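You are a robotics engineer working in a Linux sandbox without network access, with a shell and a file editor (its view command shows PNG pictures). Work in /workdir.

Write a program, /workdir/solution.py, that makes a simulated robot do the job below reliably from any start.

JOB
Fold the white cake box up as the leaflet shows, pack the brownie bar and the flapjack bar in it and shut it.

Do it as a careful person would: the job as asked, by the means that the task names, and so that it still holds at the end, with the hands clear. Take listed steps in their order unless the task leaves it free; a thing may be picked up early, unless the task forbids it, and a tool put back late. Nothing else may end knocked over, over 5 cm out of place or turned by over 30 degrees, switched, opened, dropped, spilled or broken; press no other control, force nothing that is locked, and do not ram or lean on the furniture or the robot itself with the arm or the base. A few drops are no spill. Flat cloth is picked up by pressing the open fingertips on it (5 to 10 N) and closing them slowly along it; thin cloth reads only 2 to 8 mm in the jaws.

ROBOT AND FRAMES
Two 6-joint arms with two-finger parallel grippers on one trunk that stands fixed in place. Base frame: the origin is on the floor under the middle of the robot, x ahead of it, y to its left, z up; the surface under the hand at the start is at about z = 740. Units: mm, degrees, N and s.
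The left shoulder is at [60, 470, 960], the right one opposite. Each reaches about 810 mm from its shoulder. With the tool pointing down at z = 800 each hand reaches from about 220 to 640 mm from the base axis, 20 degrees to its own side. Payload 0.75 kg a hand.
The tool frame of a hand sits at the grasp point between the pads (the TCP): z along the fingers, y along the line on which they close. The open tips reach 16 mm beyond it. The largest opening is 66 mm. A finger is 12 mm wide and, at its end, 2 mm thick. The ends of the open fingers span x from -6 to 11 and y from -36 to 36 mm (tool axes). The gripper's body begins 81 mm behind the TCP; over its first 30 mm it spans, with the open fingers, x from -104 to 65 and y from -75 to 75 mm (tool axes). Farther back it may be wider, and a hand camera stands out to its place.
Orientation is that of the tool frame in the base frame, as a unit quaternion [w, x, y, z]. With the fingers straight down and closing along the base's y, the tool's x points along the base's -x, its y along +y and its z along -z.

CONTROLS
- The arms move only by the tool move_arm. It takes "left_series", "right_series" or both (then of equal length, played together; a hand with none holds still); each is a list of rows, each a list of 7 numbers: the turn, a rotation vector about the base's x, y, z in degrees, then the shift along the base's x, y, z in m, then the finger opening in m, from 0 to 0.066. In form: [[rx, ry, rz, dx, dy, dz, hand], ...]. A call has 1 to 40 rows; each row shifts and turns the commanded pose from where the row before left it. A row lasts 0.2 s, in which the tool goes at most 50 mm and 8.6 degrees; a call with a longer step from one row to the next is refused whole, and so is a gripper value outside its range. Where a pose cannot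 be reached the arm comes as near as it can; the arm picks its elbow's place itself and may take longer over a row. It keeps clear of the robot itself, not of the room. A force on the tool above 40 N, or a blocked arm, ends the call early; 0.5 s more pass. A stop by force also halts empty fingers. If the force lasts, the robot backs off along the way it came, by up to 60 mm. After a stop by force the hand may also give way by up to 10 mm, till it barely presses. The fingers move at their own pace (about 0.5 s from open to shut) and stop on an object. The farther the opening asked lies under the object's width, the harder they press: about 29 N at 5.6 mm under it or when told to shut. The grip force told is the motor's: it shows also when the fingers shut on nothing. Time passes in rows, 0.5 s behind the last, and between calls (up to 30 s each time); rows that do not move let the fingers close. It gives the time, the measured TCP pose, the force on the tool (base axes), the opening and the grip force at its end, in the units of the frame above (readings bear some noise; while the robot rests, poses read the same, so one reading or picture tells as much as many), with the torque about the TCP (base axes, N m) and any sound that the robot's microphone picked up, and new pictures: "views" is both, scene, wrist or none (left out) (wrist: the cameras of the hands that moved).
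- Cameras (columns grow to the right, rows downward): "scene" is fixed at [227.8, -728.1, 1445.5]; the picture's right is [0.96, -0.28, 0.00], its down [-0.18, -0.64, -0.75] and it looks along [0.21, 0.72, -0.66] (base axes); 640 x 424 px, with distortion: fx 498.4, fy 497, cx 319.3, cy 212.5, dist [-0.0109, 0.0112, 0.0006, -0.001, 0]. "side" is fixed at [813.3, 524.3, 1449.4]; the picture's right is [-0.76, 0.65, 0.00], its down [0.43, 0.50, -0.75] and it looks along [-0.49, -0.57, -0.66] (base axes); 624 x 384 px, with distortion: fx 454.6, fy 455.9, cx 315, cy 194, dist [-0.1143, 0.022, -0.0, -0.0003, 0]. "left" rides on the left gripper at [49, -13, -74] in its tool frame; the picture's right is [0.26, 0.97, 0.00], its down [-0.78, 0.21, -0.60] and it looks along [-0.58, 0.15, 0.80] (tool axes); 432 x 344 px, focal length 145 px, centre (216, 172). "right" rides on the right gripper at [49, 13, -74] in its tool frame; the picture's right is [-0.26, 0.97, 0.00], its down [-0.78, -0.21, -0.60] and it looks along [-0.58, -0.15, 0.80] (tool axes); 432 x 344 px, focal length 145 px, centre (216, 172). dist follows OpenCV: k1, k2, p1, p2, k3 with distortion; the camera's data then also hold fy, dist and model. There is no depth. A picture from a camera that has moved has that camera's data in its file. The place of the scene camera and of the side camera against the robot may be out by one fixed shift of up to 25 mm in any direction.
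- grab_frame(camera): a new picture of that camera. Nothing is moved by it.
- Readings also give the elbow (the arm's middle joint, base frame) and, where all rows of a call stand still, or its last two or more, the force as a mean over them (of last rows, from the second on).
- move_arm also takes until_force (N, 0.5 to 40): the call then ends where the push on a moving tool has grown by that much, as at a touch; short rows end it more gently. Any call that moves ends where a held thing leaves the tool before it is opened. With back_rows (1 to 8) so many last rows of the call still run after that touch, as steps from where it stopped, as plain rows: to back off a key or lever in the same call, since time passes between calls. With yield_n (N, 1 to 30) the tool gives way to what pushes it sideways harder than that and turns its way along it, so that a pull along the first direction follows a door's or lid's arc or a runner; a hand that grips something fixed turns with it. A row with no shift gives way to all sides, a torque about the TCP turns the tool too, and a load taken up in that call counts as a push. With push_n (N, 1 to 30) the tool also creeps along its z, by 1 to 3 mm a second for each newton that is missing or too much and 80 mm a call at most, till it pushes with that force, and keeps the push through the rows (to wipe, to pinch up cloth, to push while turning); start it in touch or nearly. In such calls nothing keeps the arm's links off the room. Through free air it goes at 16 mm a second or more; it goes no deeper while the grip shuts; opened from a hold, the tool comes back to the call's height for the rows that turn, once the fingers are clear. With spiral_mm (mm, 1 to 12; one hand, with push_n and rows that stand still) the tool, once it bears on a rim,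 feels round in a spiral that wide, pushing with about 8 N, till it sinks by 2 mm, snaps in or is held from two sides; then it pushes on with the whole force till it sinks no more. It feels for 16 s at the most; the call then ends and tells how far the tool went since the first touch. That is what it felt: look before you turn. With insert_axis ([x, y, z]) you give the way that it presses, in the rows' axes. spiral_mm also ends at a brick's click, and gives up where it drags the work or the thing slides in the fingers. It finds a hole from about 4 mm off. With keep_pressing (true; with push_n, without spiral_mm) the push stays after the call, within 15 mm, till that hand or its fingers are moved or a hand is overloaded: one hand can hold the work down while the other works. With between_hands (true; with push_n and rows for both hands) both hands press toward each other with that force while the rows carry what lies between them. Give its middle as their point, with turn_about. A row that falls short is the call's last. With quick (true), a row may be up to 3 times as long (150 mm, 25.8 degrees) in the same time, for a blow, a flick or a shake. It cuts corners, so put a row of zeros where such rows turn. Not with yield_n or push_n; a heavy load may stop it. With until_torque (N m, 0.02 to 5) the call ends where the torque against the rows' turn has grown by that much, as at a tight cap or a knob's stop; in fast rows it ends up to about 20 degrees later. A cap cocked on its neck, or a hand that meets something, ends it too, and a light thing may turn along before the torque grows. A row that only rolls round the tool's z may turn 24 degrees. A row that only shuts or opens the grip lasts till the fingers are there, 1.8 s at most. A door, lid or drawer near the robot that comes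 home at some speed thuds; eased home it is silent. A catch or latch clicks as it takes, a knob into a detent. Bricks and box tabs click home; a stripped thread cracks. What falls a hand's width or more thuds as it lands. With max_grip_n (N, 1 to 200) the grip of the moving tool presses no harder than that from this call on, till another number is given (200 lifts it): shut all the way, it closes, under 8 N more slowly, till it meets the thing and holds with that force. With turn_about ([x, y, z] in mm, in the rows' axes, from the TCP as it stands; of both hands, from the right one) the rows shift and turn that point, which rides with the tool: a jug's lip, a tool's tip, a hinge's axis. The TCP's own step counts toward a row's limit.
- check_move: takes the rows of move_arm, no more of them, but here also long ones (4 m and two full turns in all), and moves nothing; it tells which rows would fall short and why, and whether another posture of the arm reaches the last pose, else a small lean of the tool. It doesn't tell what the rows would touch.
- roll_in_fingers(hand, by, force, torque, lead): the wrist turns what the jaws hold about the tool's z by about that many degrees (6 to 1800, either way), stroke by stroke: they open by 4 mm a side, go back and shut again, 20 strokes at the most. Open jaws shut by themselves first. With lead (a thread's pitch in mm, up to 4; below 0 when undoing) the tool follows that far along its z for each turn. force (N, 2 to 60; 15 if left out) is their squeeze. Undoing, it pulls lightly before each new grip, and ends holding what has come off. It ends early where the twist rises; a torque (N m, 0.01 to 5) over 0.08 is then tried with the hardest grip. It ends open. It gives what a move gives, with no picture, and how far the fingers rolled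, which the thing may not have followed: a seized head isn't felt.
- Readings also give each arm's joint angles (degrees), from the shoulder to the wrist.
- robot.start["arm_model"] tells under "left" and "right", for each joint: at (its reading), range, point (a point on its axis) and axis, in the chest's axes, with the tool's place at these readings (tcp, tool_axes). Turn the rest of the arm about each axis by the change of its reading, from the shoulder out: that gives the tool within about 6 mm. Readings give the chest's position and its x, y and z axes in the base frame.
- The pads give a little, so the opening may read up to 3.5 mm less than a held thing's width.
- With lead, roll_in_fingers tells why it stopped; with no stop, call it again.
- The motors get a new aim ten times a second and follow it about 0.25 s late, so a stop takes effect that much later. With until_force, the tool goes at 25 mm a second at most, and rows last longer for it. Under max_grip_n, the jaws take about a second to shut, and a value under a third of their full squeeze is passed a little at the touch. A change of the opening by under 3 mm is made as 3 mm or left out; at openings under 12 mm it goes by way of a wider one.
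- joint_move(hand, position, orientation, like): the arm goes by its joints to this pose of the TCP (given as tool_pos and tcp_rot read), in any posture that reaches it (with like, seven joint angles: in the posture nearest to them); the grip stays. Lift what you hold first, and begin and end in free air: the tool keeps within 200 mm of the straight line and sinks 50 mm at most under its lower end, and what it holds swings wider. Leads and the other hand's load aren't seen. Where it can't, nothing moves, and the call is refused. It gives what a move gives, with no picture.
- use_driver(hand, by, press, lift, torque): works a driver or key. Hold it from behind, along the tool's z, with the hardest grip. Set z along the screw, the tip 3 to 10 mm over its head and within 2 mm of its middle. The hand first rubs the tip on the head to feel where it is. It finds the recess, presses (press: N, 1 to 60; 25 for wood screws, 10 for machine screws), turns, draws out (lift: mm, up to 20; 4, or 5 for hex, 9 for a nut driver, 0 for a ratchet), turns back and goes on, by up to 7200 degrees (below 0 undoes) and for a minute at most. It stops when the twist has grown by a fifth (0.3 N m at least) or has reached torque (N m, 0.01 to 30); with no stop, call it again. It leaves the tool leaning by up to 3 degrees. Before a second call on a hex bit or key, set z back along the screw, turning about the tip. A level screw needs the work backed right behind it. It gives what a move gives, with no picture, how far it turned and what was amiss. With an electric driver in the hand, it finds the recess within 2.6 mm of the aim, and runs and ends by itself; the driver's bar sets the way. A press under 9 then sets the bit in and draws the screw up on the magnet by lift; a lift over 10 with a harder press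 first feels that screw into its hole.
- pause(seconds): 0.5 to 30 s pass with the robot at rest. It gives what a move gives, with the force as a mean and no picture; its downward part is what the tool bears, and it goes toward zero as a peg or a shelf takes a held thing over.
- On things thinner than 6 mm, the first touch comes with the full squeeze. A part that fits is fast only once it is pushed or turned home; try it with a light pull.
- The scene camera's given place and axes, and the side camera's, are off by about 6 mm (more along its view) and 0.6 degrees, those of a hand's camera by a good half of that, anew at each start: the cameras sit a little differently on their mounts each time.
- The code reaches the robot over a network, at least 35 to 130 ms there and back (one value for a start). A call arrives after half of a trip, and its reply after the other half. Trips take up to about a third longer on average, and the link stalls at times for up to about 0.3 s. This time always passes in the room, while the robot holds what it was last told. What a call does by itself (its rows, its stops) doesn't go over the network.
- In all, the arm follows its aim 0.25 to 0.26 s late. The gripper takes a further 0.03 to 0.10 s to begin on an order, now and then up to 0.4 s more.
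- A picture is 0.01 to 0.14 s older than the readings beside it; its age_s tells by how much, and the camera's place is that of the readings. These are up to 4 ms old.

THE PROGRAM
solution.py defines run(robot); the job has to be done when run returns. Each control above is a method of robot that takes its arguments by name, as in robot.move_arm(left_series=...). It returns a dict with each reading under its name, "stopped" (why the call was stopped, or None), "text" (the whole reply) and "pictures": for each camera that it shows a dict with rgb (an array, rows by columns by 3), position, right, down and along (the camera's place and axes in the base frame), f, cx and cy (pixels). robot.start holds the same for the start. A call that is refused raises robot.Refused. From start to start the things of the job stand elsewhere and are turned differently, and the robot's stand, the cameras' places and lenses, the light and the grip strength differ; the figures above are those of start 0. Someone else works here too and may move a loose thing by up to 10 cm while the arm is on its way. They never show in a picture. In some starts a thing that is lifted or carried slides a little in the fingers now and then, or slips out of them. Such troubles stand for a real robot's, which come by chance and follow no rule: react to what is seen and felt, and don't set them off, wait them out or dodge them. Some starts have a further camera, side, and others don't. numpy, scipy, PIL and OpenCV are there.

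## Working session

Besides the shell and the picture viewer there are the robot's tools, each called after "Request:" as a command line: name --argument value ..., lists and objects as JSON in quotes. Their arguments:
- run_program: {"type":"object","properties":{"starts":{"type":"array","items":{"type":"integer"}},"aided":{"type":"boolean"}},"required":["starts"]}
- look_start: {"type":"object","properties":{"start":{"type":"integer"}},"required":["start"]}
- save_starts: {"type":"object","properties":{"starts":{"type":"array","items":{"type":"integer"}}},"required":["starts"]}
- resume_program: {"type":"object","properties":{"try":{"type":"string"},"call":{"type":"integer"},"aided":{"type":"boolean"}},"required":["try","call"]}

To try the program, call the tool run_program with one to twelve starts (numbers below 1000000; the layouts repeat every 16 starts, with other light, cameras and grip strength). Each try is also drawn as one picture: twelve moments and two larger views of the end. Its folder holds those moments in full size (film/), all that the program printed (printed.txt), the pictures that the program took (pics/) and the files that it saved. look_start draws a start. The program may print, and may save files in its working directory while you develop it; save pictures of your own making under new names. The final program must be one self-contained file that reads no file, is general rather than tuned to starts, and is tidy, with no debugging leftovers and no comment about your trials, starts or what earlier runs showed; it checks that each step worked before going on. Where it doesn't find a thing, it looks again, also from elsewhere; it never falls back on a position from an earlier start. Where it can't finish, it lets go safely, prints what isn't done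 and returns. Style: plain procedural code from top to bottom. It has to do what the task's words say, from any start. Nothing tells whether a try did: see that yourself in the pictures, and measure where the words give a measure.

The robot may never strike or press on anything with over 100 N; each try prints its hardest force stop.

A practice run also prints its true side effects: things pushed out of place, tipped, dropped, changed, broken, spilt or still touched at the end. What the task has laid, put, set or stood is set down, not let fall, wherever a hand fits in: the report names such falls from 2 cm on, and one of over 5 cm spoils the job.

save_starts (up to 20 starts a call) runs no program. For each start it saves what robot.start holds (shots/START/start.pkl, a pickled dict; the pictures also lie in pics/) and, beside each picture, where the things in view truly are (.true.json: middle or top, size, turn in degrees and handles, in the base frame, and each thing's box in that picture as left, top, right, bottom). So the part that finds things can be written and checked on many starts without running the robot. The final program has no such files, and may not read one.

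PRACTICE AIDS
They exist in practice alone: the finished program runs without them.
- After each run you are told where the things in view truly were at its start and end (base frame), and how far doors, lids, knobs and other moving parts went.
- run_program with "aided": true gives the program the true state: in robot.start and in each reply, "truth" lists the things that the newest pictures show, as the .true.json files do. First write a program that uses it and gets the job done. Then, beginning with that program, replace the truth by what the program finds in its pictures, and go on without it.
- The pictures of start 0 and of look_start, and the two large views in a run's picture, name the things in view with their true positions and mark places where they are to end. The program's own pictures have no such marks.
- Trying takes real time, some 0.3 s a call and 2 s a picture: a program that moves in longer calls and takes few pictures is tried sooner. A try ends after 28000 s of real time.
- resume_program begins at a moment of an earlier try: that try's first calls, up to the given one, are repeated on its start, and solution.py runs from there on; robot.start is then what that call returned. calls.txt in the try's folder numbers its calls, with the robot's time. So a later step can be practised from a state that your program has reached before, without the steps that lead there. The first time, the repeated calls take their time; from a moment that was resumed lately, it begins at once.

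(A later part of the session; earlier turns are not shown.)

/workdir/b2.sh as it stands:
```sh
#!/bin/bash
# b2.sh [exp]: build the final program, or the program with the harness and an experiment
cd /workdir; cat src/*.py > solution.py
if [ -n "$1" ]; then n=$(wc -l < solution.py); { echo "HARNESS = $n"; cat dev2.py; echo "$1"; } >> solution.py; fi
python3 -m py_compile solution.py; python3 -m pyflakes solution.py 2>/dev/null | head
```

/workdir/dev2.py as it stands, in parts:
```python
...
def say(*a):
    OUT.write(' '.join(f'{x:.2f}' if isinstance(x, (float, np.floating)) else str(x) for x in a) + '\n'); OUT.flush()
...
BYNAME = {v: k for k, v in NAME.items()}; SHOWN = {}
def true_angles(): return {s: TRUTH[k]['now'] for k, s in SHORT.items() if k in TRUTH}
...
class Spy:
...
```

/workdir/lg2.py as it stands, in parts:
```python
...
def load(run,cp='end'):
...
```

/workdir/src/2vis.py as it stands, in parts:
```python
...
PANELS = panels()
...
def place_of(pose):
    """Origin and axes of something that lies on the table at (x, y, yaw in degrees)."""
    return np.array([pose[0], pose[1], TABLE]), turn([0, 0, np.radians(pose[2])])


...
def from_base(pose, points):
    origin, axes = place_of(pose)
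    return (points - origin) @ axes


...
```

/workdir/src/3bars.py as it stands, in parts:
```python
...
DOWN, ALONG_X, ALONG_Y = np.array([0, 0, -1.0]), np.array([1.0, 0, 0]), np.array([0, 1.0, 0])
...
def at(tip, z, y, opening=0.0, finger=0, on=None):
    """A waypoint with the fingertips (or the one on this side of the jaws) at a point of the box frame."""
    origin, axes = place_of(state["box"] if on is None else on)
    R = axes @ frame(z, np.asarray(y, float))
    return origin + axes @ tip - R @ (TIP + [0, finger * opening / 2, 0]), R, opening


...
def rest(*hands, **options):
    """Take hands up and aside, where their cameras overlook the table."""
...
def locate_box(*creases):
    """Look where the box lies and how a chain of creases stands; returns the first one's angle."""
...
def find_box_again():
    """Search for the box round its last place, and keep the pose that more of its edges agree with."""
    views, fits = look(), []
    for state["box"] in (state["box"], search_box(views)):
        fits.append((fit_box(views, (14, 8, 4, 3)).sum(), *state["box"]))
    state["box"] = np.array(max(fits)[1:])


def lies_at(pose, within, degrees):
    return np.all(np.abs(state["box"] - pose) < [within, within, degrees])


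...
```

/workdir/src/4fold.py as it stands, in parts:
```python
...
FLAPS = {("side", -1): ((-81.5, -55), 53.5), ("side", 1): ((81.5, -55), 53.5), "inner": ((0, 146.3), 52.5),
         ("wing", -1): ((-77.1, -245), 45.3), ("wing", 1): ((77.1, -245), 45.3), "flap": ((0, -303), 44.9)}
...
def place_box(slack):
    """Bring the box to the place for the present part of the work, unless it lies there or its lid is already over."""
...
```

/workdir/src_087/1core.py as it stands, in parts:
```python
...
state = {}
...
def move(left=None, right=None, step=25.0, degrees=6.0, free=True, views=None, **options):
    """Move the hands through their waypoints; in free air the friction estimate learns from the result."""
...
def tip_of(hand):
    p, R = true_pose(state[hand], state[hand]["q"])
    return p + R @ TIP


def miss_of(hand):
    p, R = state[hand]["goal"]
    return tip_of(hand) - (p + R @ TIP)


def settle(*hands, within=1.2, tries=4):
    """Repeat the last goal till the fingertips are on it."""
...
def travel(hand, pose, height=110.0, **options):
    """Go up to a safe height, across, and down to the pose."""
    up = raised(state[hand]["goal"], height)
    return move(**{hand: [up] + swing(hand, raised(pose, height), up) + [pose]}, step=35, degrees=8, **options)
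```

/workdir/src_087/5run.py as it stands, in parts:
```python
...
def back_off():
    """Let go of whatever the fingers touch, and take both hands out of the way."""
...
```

```bash
cd /workdir && cut -c1-170 runs/089_start96/out.txt; ls runs/089_start96/pics | grep right.png | tr '\n' ' '
```

```text
  #368 located [391.4  99.2   0.7] dbox [ 3.6 -0.2  0.3] bare 0.000 | RS=91 RFE=90 RBE=86 LBE=91 FW=90 WT=91 IW=88
  #370 lift_flap:1031 R tip=[-100.7 -244.9   12.2] miss=[-1.5  0.1 -0.2] F=[1. 1. 5.] w=57 g=0.1 dbox [ 3.6 -0.2  0.3] 
  #376 lift_flap:1034 R tip=[ -98.8 -244.9    1.2] miss=[0.4 0.1 0.8] F=[ 8. 11. 31.] w=56 g=0.0 dbox [ 3.6 -0.2  0.3] 
  #378 lift_flap:1042 R tip=[-100.2 -245.1    1.2] miss=[-3.4 -0.1  0.7] F=[-8. -6. 25.] w=52 g=5.3 dbox [ 3.6 -1.2 -0.7] 
  #380 lift_flap:1043 R tip=[ -93.9 -245.    17.1] miss=[-2.8 -0.   0.1] F=[-13.  -9.  27.] w=46 g=7.4 dbox [ 3.6 -1.2 -0.7] RW=44
  #382 lift_flap:1044 R tip=[ -93.8 -243.7   26.1] miss=[-0.2  1.3 -0.7] F=[ 9.  9. -8.] w=56 g=0.0 dbox [ 4.6 -0.2  0.3] RW=19
  #384 lift_flap:1045 R tip=[-100.5 -244.5   79.3] miss=[ 2.2  0.5 -0.2] F=[11. 12. -4.] w=66 g=0.0 dbox [ 4.6 -0.2  0.3] 
STEP 19 lift_flap RW ok call 385 t=739 cpu=0 peak 34 r lift_flap:1034 | 
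END RS=91 RFE=90 RBE=86 LBE=91 FW=90 WT=91 IW=88 BW=-0 LID=0 RW=19 LW=0 LF=0 [-52. 203.   9.] [ 72. 215.   9.]
416_right.png 417_right.png 423_right.png 425_right.png 427_right.png 429_right.png 431_right.png 
```

```bash
cd /workdir && ./b2.sh "def run(robot):
    trace('lift_flap', pic=False); G['ATTEMPTS']=6; go(robot, ('088_start96', 18), last=19)"
```

```text
(no output)
```

Request:
resume_program --try "088_start96" --call 363 --aided true

```text
start 96: the program ran to its end; ended at 846 s after 89 calls; force stops 1, the hardest at 42 N; side effects: none; picture: runs/090_start96/film.png
truly, at the start (base frame, mm): white cake box middle [415.0, -59.0, 741.0], turned -161.0 degrees; brownie bar middle [340.0, 301.0, 749.0], turned -92.0 degrees; white cake box inside top [415.0, -60.0, 743.0], turned -161.0 degrees; flapjack bar middle [527.0, 154.0, 749.0], turned -102.0 degrees; white cake box right side middle [312.0, -94.0, 741.0], turned to -0.0 degrees (shut 90.0, open 0.0); white cake box right back ear middle [349.0, -200.0, 741.0], turned to 0.0 degrees (shut 90.0, open 0.0); white cake box back wall middle [452.0, -166.0, 741.0], turned to -0.0 degrees (shut 90.0, open 0.0); white cake box right front ear middle [276.0, 13.0, 741.0], turned to -0.0 degrees (shut 90.0, open 0.0); white cake box front wall middle [378.0, 49.0, 741.0], turned to -0.0 degrees (shut 90.0, open 0.0); white cake box wall top middle [368.0, 77.0, 741.0], turned to -0.0 degrees (shut 90.0, open 0.0); white cake box left side middle [517.0, -23.0, 741.0], turned to -0.0 degrees (shut 90.0, open 0.0); white cake box right lid wing middle [396.0, -303.0, 741.0], turned to 0.0 degrees (shut 90.0, open 0.0); white cake box lid middle [487.0, -268.0, 741.0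], turned to 0.0 degrees (shut 90.0, open 0.0); white cake box left back ear middle [553.0, -130.0, 741.0], turned to 0.0 degrees (shut 90.0, open 0.0); white cake box inner wall middle [358.0, 105.0, 741.0], turned to -0.0 degrees (shut 90.0, open 0.0); white cake box left front ear middle [480.0, 83.0, 741.0], turned to -0.0 degrees (shut 90.0, open 0.0)
truly, at the end (base frame, mm): white cake box middle [417.0, 100.0, 742.0], turned -180.0 degrees; brownie bar middle [340.0, 301.0, 749.0], turned -92.0 degrees; white cake box inside top [417.0, 98.0, 743.0], turned -180.0 degrees; flapjack bar middle [464.0, 315.0, 749.0], turned -89.0 degrees; white cake box wall top middle [416.0, 183.0, 794.0], turned to 90.8 degrees (shut 90.0, open 0.0); white cake box lid flap middle [419.0, -225.0, 742.0], turned to 0.1 degrees (shut 90.0, open 0.0); white cake box front wall middle [416.0, 187.0, 768.0], turned to 89.5 degrees (shut 90.0, open 0.0); white cake box inner wall middle [416.0, 180.0, 768.0], turned to 88.4 degrees (shut 90.0, open 0.0); white cake box right lid wing middle [321.0, -126.0, 742.0], turned to 0.0 degrees (shut 90.0, open 0.0); white cake box right side middle [336.0, 99.0, 768.0], turned to 91.3 degrees (shut 90.0, open 0.0); white cake box lid middle [418.0, -121.0, 741.0], turned to 0.0 degrees (shut 90.0, open 0.0); white cake box left side middle [498.0, 101.0, 768.0], turned to 91.4 degrees (shut 90.0, open 0.0); white cake box left lid wing middle [516.0, -124.0, 742.0], turned to 0.1 degrees (shut 90.0, open 0.0); white cake box right back ear middle [366.0, 14.0, 767.0], turned to 86.2 degrees (shut 90.0, open 0.0); white cake box left back ear middle [469.0, 18.0, 767.0], turned to 91.2 degrees (shut 90.0, open 0.0); white cake box back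 wall middle [418.0, -13.0, 742.0], turned to -0.0 degrees (shut 90.0, open 0.0)
truly, parts that move: white cake box right side turns from 90 (shut) to 0 (open) degrees: -0 at the start, -0 to 91.3 on the way, 91.3 at the end; white cake box right back ear turns from 90 (shut) to 0 (open) degrees: 0 at the start, 0 to 86.2 on the way, 86.2 at the end; white cake box back wall turns from 90 (shut) to 0 (open) degrees: -0 at the start, -0.2 to -0 on the way, -0 at the end; white cake box right front ear turns from 90 (shut) to 0 (open) degrees: -0 at the start, -0 to -0 on the way, -0 at the end; white cake box front wall turns from 90 (shut) to 0 (open) degrees: -0 at the start, -0 to 89.5 on the way, 89.5 at the end; white cake box wall top turns from 90 (shut) to 0 (open) degrees: -0 at the start, -0 to 90.8 on the way, 90.8 at the end; white cake box left side turns from 90 (shut) to 0 (open) degrees: -0 at the start, -0 to 91.4 on the way, 91.4 at the end; white cake box right lid wing turns from 90 (shut) to 0 (open) degrees: 0 at the start, 0 to 1.8 on the way, 0 at the end
```

```bash
cd /workdir && grep -v ":104[45]" runs/090_start96/out.txt | cut -c1-130
```

```text
  #368 located [391.5  99.2   0.6] dbox [ 3.5 -0.2  0.4] bare 0.000 | RS=91 LS=91 RBE=86 LBE=91 FW=90 WT=91 IW=88
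  #369 lift_flap:1031 R tip=[-101.2 -244.9   11.9] miss=[-2.   0.1 -0.5] F=[ 0. -1.  6.] w=57 g=0.1
  #372 lift_flap:1034 R tip=[-100.6 -245.8    0.9] miss=[-1.4 -0.8  0.5] F=[ 5.  8. 30.] w=57 g=0.1
  #373 lift_flap:1042 R tip=[-100.7 -245.9    0.9] miss=[-4.  -0.9  0.4] F=[-9. -7. 28.] w=56 g=7.9
  #374 lift_flap:1043 R tip=[ -89.6 -246.2   14. ] miss=[ 1.5 -1.2 -2.9] F=[-4. -5. 19.] w=36 g=0.0
  RETRY lift_flap RW 1
  #381 located [390.6  98.9   0.7] dbox [4.4 0.1 0.3] bare 0.000 | 
  #382 lift_flap:1031 R tip=[ -99.4 -245.    11.8] miss=[-0.2  0.  -0.2] F=[ 0. -0.  6.] w=56 g=0.2
  #383 lift_flap:1034 R tip=[ -99.7 -245.2    1.5] miss=[-0.5 -0.2  1.6] F=[ 8. 10. 32.] w=55 g=0.1
  #384 lift_flap:1042 R tip=[-104.4 -245.3    1.1] miss=[-7.7 -0.3  1. ] F=[-10.  -7.  26.] w=46 g=5.7
  #385 lift_flap:1043 R tip=[ -96.2 -245.    14.1] miss=[-4.9 -0.  -2.5] F=[-11.  -6.  23.] w=37 g=0.1
  RETRY lift_flap RW 2
  #392 located [403.6  97.5  -0.9] dbox [ 4.4  0.5 -0.1] bare 0.000 | 
  #393 lift_flap:1031 R tip=[-100.5 -244.5   11.9] miss=[-1.3  0.5 -0.9] F=[-7. -9.  6.] w=56 g=0.1
  #397 lift_flap:1034 R tip=[ -98.7 -244.8    1.2] miss=[0.5 0.2 0.4] F=[ 4. 10. 28.] w=56 g=0.2
  #398 lift_flap:1042 R tip=[ -96.7 -245.2    1.3] miss=[ 0.  -0.2  0.3] F=[-2. -2. 25.] w=51 g=7.1
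  #399 lift_flap:1043 R tip=[ -88.3 -245.6   14.7] miss=[ 2.6 -0.6 -2.5] F=[-5. -4. 20.] w=38 g=0.1
  RETRY lift_flap RW 3
  #406 located [403.2  97.4  -0.8] dbox [ 3.8  0.6 -0.2] bare 0.000 | 
  #407 lift_flap:1031 R tip=[-101.2 -246.    12.2] miss=[-2. -1.  0.] F=[-2. -2.  6.] w=57 g=0.1
  #411 lift_flap:1034 R tip=[ -98.5 -243.     1.5] miss=[0.7 2.  1.3] F=[ 9. 13. 29.] w=56 g=0.0
  #412 lift_flap:1042 R tip=[-102.4 -243.3    1.1] miss=[-5.7  1.7  0.7] F=[-9. -4. 27.] w=48 g=7.8
  #413 lift_flap:1043 R tip=[ -93.7 -243.3   14.2] miss=[-2.5  1.7 -2.6] F=[-9. -3. 20.] w=36 g=0.1
  RETRY lift_flap RW 4
  #420 located [405.7  97.2  -0.2] dbox [ 4.3 -0.2  0.2] bare 0.000 | RW=2
  #421 lift_flap:1031 R tip=[-100.3 -245.8   10.3] miss=[-1.2 -0.8 -1.3] F=[-7. -8.  6.] w=56 g=0.0
  #424 lift_flap:1034 R tip=[-100.  -245.7    2.1] miss=[-0.8 -0.7  2.5] F=[ 7.  9. 33.] w=55 g=0.0
  STOP 425 lift_flap:1042 stopped in row 6 (right hand): the force on the tool passed its limit at 42 N (the readings are [-3. -1.
  PRINT Cut short: stopped in row 6 (right hand): the force on the tool passed its limit at 42 N (the readings are from after the
  SEARCH [405.7  97.2  -0.2] -> [405.7  93.2  -0.2]
  RETRY lift_flap RW 5
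  #439 located [405.8  96.5  -0.7] dbox [ 4.2  0.5 -0.3] bare 0.000 | RW=0
  #440 lift_flap:1031 R tip=[ -98.9 -245.6   10.9] miss=[ 0.3 -0.6 -0.8] F=[0. 1. 5.] w=56 g=0.1
  #441 lift_flap:1034 R tip=[-100.8 -245.7    1.7] miss=[-1.6 -0.7  2. ] F=[ 1.  2. 32.] w=56 g=0.0
  #442 lift_flap:1042 R tip=[-106.5 -245.7    1.3] miss=[-9.9 -0.7  1.4] F=[-13.  -7.  34.] w=44 g=5.4
  #443 lift_flap:1043 R tip=[ -99.4 -245.    13.8] miss=[-7.9 -0.  -2.5] F=[-15.  -9.  19.] w=36 g=0.1
STEP 19 lift_flap RW FAILED call 446 t=834 cpu=3 peak 37 r lift_flap:1042 | 
END RS=91 LS=91 RBE=86 LBE=91 FW=90 WT=91 IW=88 BW=-0 LID=0 RW=0 LW=0 LF=0 [-77. 201.   9.] [ 47. 215.   9.]
```

```bash
cd /workdir && cat > exp_lift.py <<'EOF'
def trial(name, level, variant):
    (hinge, length), outward, shift = FLAPS[name], PANELS[name][1], np.zeros(3)
    hand, pin = ("left", 4.5) if name == "inner" else ("right", 6.0)
    y, wide = ALONG_Y if outward[1] else -ALONG_X, length + pin + 5
    def fingers(tipped, height, opening, press=0.0, width=None, side=0.0):
        z = DOWN + np.tan(np.radians(tipped - level)) * outward
        p, R, _ = at([*hinge, height] - pin * outward, z, y, width or opening, -np.sign(outward @ y))
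        return p + shift, R, opening, press * DOWN - side * place_of(state["box"])[1] @ outward
    def pinch(tipped, press=20, side=0.0):
        return fingers(tipped, 2, length + pin - 14, press + 12 * (outward[0] > 0), length + pin * np.cos(np.radians(tipped)), side)
    def tips():
        c = from_base(state['box'], tip_of(hand)) @ outward - np.array([*hinge, 0]) @ outward
        return f"{c - state[hand]['width'] / 2:.0f}/{c + state[hand]['width'] / 2 - length:.0f}/{state['robot'].arm[hand + '_grip_force']:.0f}"
    move(**{hand: fingers(0, 25, wide)}, max_grip_n=200)
    locate_box()
    move(**{hand: fingers(0, 14, wide)})
    first = 8 if variant in 'CDE' else 20
    for _ in range(4):
        settle(hand)
        move(**{hand: [fingers(0, 2, wide), fingers(0, 2, wide, first)]}, step=4, free=False)
        off = (miss_of(hand) + shift) * [1, 1, 0]
        if abs(off @ place_of(state["box"])[1] @ outward) < 2:
            break
        shift -= 0.8 * off
        move(**{hand: [fingers(0, 3, wide), fingers(0, 14, wide)]}, step=4, free=False)
    log = tips()
    if variant in 'CDE':
        w0 = length + pin - 1
        move(**{hand: [fingers(0, 2, w0, 8, side=6)] * 3 + [fingers(0, 2, w0, 8), fingers(0, 2, w0, 20)]}, free=False)
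        log += ' ' + tips()
    start = 0
    if variant == 'E':
        start = 1
        move(**{hand: [fingers(1, 2, w0, 20)] * 2}, free=False)
    move(**{hand: [pinch(start)] * 5}, free=False, max_grip_n=6 if variant == 'D' else 9)
    log += ' ' + tips()
    arc = [3, 7, 11, 15] if variant == 'A' else [a for a in (0.4, 0.8, 1.2, 1.6, 2, 2.5, 3, 4, 6, 9, 12, 15) if a > start]
    g = move(**{hand: [pinch(a) for a in arc]}, free=False)[hand + "_grip_force"]
    move(**{hand: [fingers(15, 3, wide, 4), fingers(15, 10, wide)]}, step=8, free=False, max_grip_n=200)
    return g > 2.5, log
def experiment(robot, cp, name, variants, levels):
    robot = Spy(robot); KEEP[0] = False
    NCALL[0], d = pickle.load(open('/workdir/runs/%s/cp_%s.pkl' % cp, 'rb')); state.update({'misses': [], **d}); state['robot'] = robot; state['attempt'] = 0
    hand = 'left' if name == 'inner' else 'right'
    def ready():
        place_box(12)
        (hinge, length), outward = FLAPS[name], PANELS[name][1]
        travel(hand, at([*hinge, 40] + 22 * outward, DOWN, ALONG_Y if outward[1] else -ALONG_X, 60), 70)
    if hand == 'right': rest('left')
    ready()
    for level in levels:
        for v in variants:
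            state['firmness'] = 1.0
            try:
                if not lies_at(state[state['part']], 25, 8): ready()
                ok, log = trial(name, level, v); say('TRIAL', v, level, 'OK' if ok else '--', log, f"{true_angles().get(BYNAME[name], -99):.0f}")
            except Failed as e:
                say('TRIAL', v, level, 'STOP'); back_off(); find_box_again(); ready()
EOF
./b2.sh "$(cat exp_lift.py)
def run(robot): experiment(robot, ('088_start96', 18), ('wing', -1), 'ABCDE', (1.6, 2.4, 3.2, 4.0, 4.8, 2.0, 2.8, 3.6))"
```

```text
(no output)
```

Request:
resume_program --try "088_start96" --call 363 --aided true

```text
start 96: the program ran to its end; ended at 1384 s after 482 calls; force stops 4, the hardest at 49 N; side effects: none; picture: runs/091_start96/film.png
truly, at the start (base frame, mm): white cake box middle [415.0, -59.0, 741.0], turned -161.0 degrees; brownie bar middle [340.0, 301.0, 749.0], turned -92.0 degrees; white cake box inside top [415.0, -60.0, 743.0], turned -161.0 degrees; flapjack bar middle [527.0, 154.0, 749.0], turned -102.0 degrees; white cake box right side middle [312.0, -94.0, 741.0], turned to -0.0 degrees (shut 90.0, open 0.0); white cake box right back ear middle [349.0, -200.0, 741.0], turned to 0.0 degrees (shut 90.0, open 0.0); white cake box back wall middle [452.0, -166.0, 741.0], turned to -0.0 degrees (shut 90.0, open 0.0); white cake box right front ear middle [276.0, 13.0, 741.0], turned to -0.0 degrees (shut 90.0, open 0.0); white cake box front wall middle [378.0, 49.0, 741.0], turned to -0.0 degrees (shut 90.0, open 0.0); white cake box wall top middle [368.0, 77.0, 741.0], turned to -0.0 degrees (shut 90.0, open 0.0); white cake box left side middle [517.0, -23.0, 741.0], turned to -0.0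 degrees (shut 90.0, open 0.0); white cake box right lid wing middle [396.0, -303.0, 741.0], turned to 0.0 degrees (shut 90.0, open 0.0); white cake box lid middle [487.0, -268.0, 741.0], turned to 0.0 degrees (shut 90.0, open 0.0); white cake box left back ear middle [553.0, -130.0, 741.0], turned to 0.0 degrees (shut 90.0, open 0.0); white cake box inner wall middle [358.0, 105.0, 741.0], turned to -0.0 degrees (shut 90.0, open 0.0); white cake box left front ear middle [480.0, 83.0, 741.0], turned to -0.0 degrees (shut 90.0, open 0.0)
truly, at the end (base frame, mm): white cake box middle [402.0, 100.0, 742.0], turned 180.0 degrees; brownie bar middle [340.0, 301.0, 749.0], turned -92.0 degrees; white cake box inside top [402.0, 98.0, 743.0], turned 180.0 degrees; flapjack bar middle [464.0, 315.0, 749.0], turned -89.0 degrees; white cake box right lid wing middle [305.0, -125.0, 745.0], turned to 10.4 degrees (shut 90.0, open 0.0); white cake box lid middle [402.0, -122.0, 741.0], turned to 0.0 degrees (shut 90.0, open 0.0); white cake box lid flap middle [402.0, -225.0, 742.0], turned to 0.2 degrees (shut 90.0, open 0.0); white cake box right back ear middle [351.0, 14.0, 767.0], turned to 86.2 degrees (shut 90.0, open 0.0); white cake box back wall middle [402.0, -14.0, 742.0], turned to -0.0 degrees (shut 90.0, open 0.0); white cake box left lid wing middle [500.0, -125.0, 742.0], turned to 0.0 degrees (shut 90.0, open 0.0); white cake box left back ear middle [454.0, 17.0, 767.0], turned to 91.2 degrees (shut 90.0, open 0.0); white cake box wall top middle [402.0, 183.0, 795.0], turned to 88.9 degrees (shut 90.0, open 0.0); white cake box front wall middle [402.0, 186.0, 768.0], turned to 89.5 degrees (shut 90.0, open 0.0); white cake box right side middle [321.0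, 100.0, 768.0], turned to 91.2 degrees (shut 90.0, open 0.0); white cake box inner wall middle [402.0, 179.0, 768.0], turned to 90.3 degrees (shut 90.0, open 0.0); white cake box left side middle [483.0, 99.0, 768.0], turned to 91.3 degrees (shut 90.0, open 0.0)
truly, parts that move: white cake box right side turns from 90 (shut) to 0 (open) degrees: -0 at the start, -0 to 91.3 on the way, 91.2 at the end; white cake box right back ear turns from 90 (shut) to 0 (open) degrees: 0 at the start, 0 to 86.2 on the way, 86.2 at the end; white cake box back wall turns from 90 (shut) to 0 (open) degrees: -0 at the start, -0.5 to -0 on the way, -0 at the end; white cake box right front ear turns from 90 (shut) to 0 (open) degrees: -0 at the start, -0 to -0 on the way, -0 at the end; white cake box front wall turns from 90 (shut) to 0 (open) degrees: -0 at the start, -0 to 89.6 on the way, 89.5 at the end; white cake box wall top turns from 90 (shut) to 0 (open) degrees: -0 at the start, -0 to 90.8 on the way, 88.9 at the end; white cake box left side turns from 90 (shut) to 0 (open) degrees: -0 at the start, -0 to 91.4 on the way, 91.3 at the end; white cake box right lid wing turns from 90 (shut) to 0 (open) degrees: 0 at the start, 0 to 26.4 on the way, 10.4 at the end
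```

```bash
cd /workdir && grep TRIAL runs/091_start96/out.txt | sort | cut -c7-; tail -3 runs/091_start96/printed.txt | cut -c1-200
```

```text
A 1.60 -- -7/5/0 -6/-0/10 0
A 2.00 OK -6/5/0 -6/-1/9 7
A 2.40 -- -7/5/2 -6/0/7 0
A 2.80 OK -6/4/0 -6/-1/9 8
A 3.20 OK -5/6/0 -3/0/9 3
A 3.60 OK -5/5/0 1/5/7 10
A 4.00 STOP
A 4.80 OK -6/4/0 5/3/7 6
B 1.60 -- -4/6/0 -4/-1/10 0
B 2.00 OK -6/5/0 -5/-1/9 7
B 2.40 OK -6/5/0 -5/-0/6 0
B 2.80 OK -6/4/0 -6/1/6 9
B 3.20 OK -5/6/0 -3/1/9 3
B 3.60 OK -6/5/0 1/5/6 10
B 4.00 OK -5/5/0 4/5/6 6
B 4.80 OK -6/5/0 5/4/6 5
C 1.60 -- -6/6/0 -7/-1/2 -7/-2/6 1
C 2.00 OK -6/5/0 -8/-2/3 -3/-1/7 7
C 2.40 -- -7/5/1 -7/-1/3 -7/-1/8 1
C 2.80 OK -5/5/0 -8/-2/1 -8/-4/9 9
C 3.20 OK -7/4/0 -5/-0/2 -5/-0/8 4
C 3.60 OK -7/4/0 -2/3/1 0/3/6 10
C 4.00 STOP
C 4.80 STOP
D 1.60 -- -5/7/0 -7/-1/2 -6/-3/4 1
D 2.00 OK -6/5/0 -7/-1/2 -6/-2/7 8
D 2.40 OK -6/5/0 -5/-0/1 -5/-1/7 1
D 2.80 OK -6/5/0 -7/-1/2 -7/-2/7 10
D 3.20 OK -6/5/0 -7/-1/2 -3/-1/4 5
D 3.60 OK -6/5/0 -2/4/3 -0/4/7 10
D 4.00 OK -5/7/1 2/7/2 3/7/7 6
D 4.80 OK -6/4/0 -1/4/0 6/4/5 5
E 1.60 -- -5/7/0 -6/-0/1 -6/-2/10 1
E 2.00 OK -6/5/0 -8/-3/3 -8/-3/8 8
E 2.40 OK -4/7/0 -6/-1/2 -6/-3/7 2
E 2.80 OK -6/5/0 -7/-1/2 -7/-2/7 10
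E 3.20 OK -6/5/0 -8/-3/0 -7/-3/8 5
E 3.60 OK -6/6/0 -3/2/0 -3/-2/10 10
E 4.00 OK -6/5/0 -0/5/0 -0/-1/9 6
E 4.80 STOP
```

```bash
cd /workdir && python3 - <<'EOF'
s=open('exp_lift.py').read()
s=s.replace("max_grip_n=6 if variant == 'D' else 9)","max_grip_n=6 if variant in 'DF' else 9)")
s=s.replace("arc = [3, 7, 11, 15] if variant == 'A' else [a for a in (0.4, 0.8, 1.2, 1.6, 2, 2.5, 3, 4, 6, 9, 12, 15) if a > start]",
 "arc = [3, 7] if variant == 'A' else [a for a in (0.3, 0.6, 0.9, 1.2, 1.5, 1.8, 2.2, 2.6, 3, 4, 5.5, 7) if a > start]\n    arc = arc + [7] * 2")
s=s.replace("fingers(15, 3, wide, 4), fingers(15, 10, wide)","fingers(7, 3, wide, 4), fingers(7, 10, wide)")
s=s.replace("    move(**{hand: [fingers(7, 3","    log += ' ' + tips(); g = g * (state[hand]['width'] > length - 1)\n    move(**{hand: [fingers(7, 3")
open('exp_lift.py','w').write(s)
EOF
./b2.sh "$(cat exp_lift.py)
def run(robot): experiment(robot, ('088_start96', 18), ('wing', -1), 'ABF', (2.0, 2.4, 2.8, 3.2, 3.6, 2.6, 3.0, 3.4, 4.0))"
```

```text
(no output)
```

Request:
resume_program --try "088_start96" --call 363 --aided true

```text
start 96: the program ran to its end; ended at 1072 s after 277 calls; force stops 0; side effects: none; picture: runs/092_start96/film.png
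truly, at the start (base frame, mm): white cake box middle [415.0, -59.0, 741.0], turned -161.0 degrees; brownie bar middle [340.0, 301.0, 749.0], turned -92.0 degrees; white cake box inside top [415.0, -60.0, 743.0], turned -161.0 degrees; flapjack bar middle [527.0, 154.0, 749.0], turned -102.0 degrees; white cake box right side middle [312.0, -94.0, 741.0], turned to -0.0 degrees (shut 90.0, open 0.0); white cake box right back ear middle [349.0, -200.0, 741.0], turned to 0.0 degrees (shut 90.0, open 0.0); white cake box back wall middle [452.0, -166.0, 741.0], turned to -0.0 degrees (shut 90.0, open 0.0); white cake box right front ear middle [276.0, 13.0, 741.0], turned to -0.0 degrees (shut 90.0, open 0.0); white cake box front wall middle [378.0, 49.0, 741.0], turned to -0.0 degrees (shut 90.0, open 0.0); white cake box wall top middle [368.0, 77.0, 741.0], turned to -0.0 degrees (shut 90.0, open 0.0); white cake box left side middle [517.0, -23.0, 741.0], turned to -0.0 degrees (shut 90.0, open 0.0); white cake box right lid wing middle [396.0, -303.0, 741.0], turned to 0.0 degrees (shut 90.0, open 0.0); white cake box lid middle [487.0, -268.0, 741.0], turned to 0.0 degrees (shut 90.0, open 0.0); white cake box left back ear middle [553.0, -130.0, 741.0], turned to 0.0 degrees (shut 90.0, open 0.0); white cake box inner wall middle [358.0, 105.0, 741.0], turned to -0.0 degrees (shut 90.0, open 0.0); white cake box left front ear middle [480.0, 83.0, 741.0], turned to -0.0 degrees (shut 90.0, open 0.0)
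truly, at the end (base frame, mm): white cake box middle [397.0, 94.0, 742.0], turned -180.0 degrees; brownie bar middle [340.0, 301.0, 749.0], turned -92.0 degrees; white cake box inside top [397.0, 93.0, 743.0], turned -180.0 degrees; flapjack bar middle [464.0, 315.0, 749.0], turned -89.0 degrees; white cake box right lid wing middle [301.0, -131.0, 742.0], turned to 0.4 degrees (shut 90.0, open 0.0); white cake box lid middle [399.0, -127.0, 741.0], turned to 0.0 degrees (shut 90.0, open 0.0); white cake box lid flap middle [399.0, -230.0, 742.0], turned to 0.2 degrees (shut 90.0, open 0.0); white cake box right back ear middle [346.0, 9.0, 767.0], turned to 86.2 degrees (shut 90.0, open 0.0); white cake box back wall middle [398.0, -19.0, 741.0], turned to -0.0 degrees (shut 90.0, open 0.0); white cake box left lid wing middle [496.0, -130.0, 742.0], turned to 0.0 degrees (shut 90.0, open 0.0); white cake box left back ear middle [449.0, 12.0, 767.0], turned to 91.2 degrees (shut 90.0, open 0.0); white cake box wall top middle [396.0, 178.0, 794.0], turned to 90.7 degrees (shut 90.0, open 0.0); white cake box right side middle [316.0, 94.0, 768.0], turned to 91.2 degrees (shut 90.0, open 0.0); white cake box front wall middle [396.0, 181.0, 768.0], turned to 89.5 degrees (shut 90.0, open 0.0); white cake box inner wall middle [396.0, 174.0, 768.0], turned to 88.5 degrees (shut 90.0, open 0.0); white cake box left side middle [478.0, 95.0, 768.0], turned to 91.3 degrees (shut 90.0, open 0.0)
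truly, parts that move: white cake box right side turns from 90 (shut) to 0 (open) degrees: -0 at the start, -0 to 91.3 on the way, 91.2 at the end; white cake box right back ear turns from 90 (shut) to 0 (open) degrees: 0 at the start, 0 to 86.2 on the way, 86.2 at the end; white cake box back wall turns from 90 (shut) to 0 (open) degrees: -0 at the start, -0.2 to -0 on the way, -0 at the end; white cake box right front ear turns from 90 (shut) to 0 (open) degrees: -0 at the start, -0 to -0 on the way, -0 at the end; white cake box front wall turns from 90 (shut) to 0 (open) degrees: -0 at the start, -0 to 89.5 on the way, 89.5 at the end; white cake box wall top turns from 90 (shut) to 0 (open) degrees: -0 at the start, -0 to 90.8 on the way, 90.7 at the end; white cake box left side turns from 90 (shut) to 0 (open) degrees: -0 at the start, -0 to 91.4 on the way, 91.3 at the end; white cake box right lid wing turns from 90 (shut) to 0 (open) degrees: 0 at the start, 0 to 8.8 on the way, 0.4 at the end
```

```bash
cd /workdir && d=$(ls -d runs/* | tail -1); echo $d; grep TRIAL $d/out.txt | sort | cut -c7-; tail -3 $d/printed.txt | cut -c1-200
```

```text
runs/092_start96
A 2.00 OK -7/4/1 -6/0/6 -7/0/6 0
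A 2.40 OK -6/5/1 -6/-1/9 -5/-1/8 1
A 2.60 OK -6/5/0 -5/-0/7 -5/-1/6 1
A 2.80 OK -5/7/0 -4/-1/7 -5/-2/7 1
A 3.00 OK -6/5/0 -5/1/7 -4/1/9 1
A 3.20 OK -5/5/0 -3/5/6 -3/1/9 1
A 3.40 OK -6/4/0 -2/0/6 -2/-0/5 1
A 3.60 OK -5/6/0 0/5/6 1/1/6 1
A 4.00 -- -6/6/0 2/6/6 3/-6/0 1
B 2.00 OK -7/5/2 -6/-0/9 -6/-0/9 1
B 2.40 OK -5/5/0 -5/-1/8 -5/-1/7 1
B 2.60 OK -6/4/0 -6/-0/9 -6/-0/8 1
B 2.80 OK -6/5/0 -5/0/7 -5/0/6 1
B 3.00 OK -6/5/0 -5/-0/9 -5/-0/8 1
B 3.20 OK -5/5/0 -3/4/7 -3/1/9 1
B 3.40 OK -6/4/0 -2/1/6 -2/0/6 1
B 3.60 OK -5/6/0 -1/5/6 -1/1/6 0
B 4.00 -- -5/5/0 4/5/7 4/2/8 1
F 2.00 OK -7/4/0 -6/-0/6 -7/-1/6 0
F 2.40 OK -5/6/0 -5/-0/5 -5/-1/4 1
F 2.60 OK -6/6/0 -5/-1/5 -5/-1/4 1
F 2.80 OK -5/5/0 -4/-1/4 -5/-1/7 1
F 3.00 OK -6/5/0 -5/4/4 -5/0/6 1
F 3.20 OK -5/6/0 -4/6/6 -4/0/7 1
F 3.40 OK -5/5/0 -2/5/5 -2/2/5 1
F 3.60 OK -5/6/0 -1/5/7 -1/0/7 1
F 4.00 OK -6/5/0 -1/4/7 -1/-1/6 0
```

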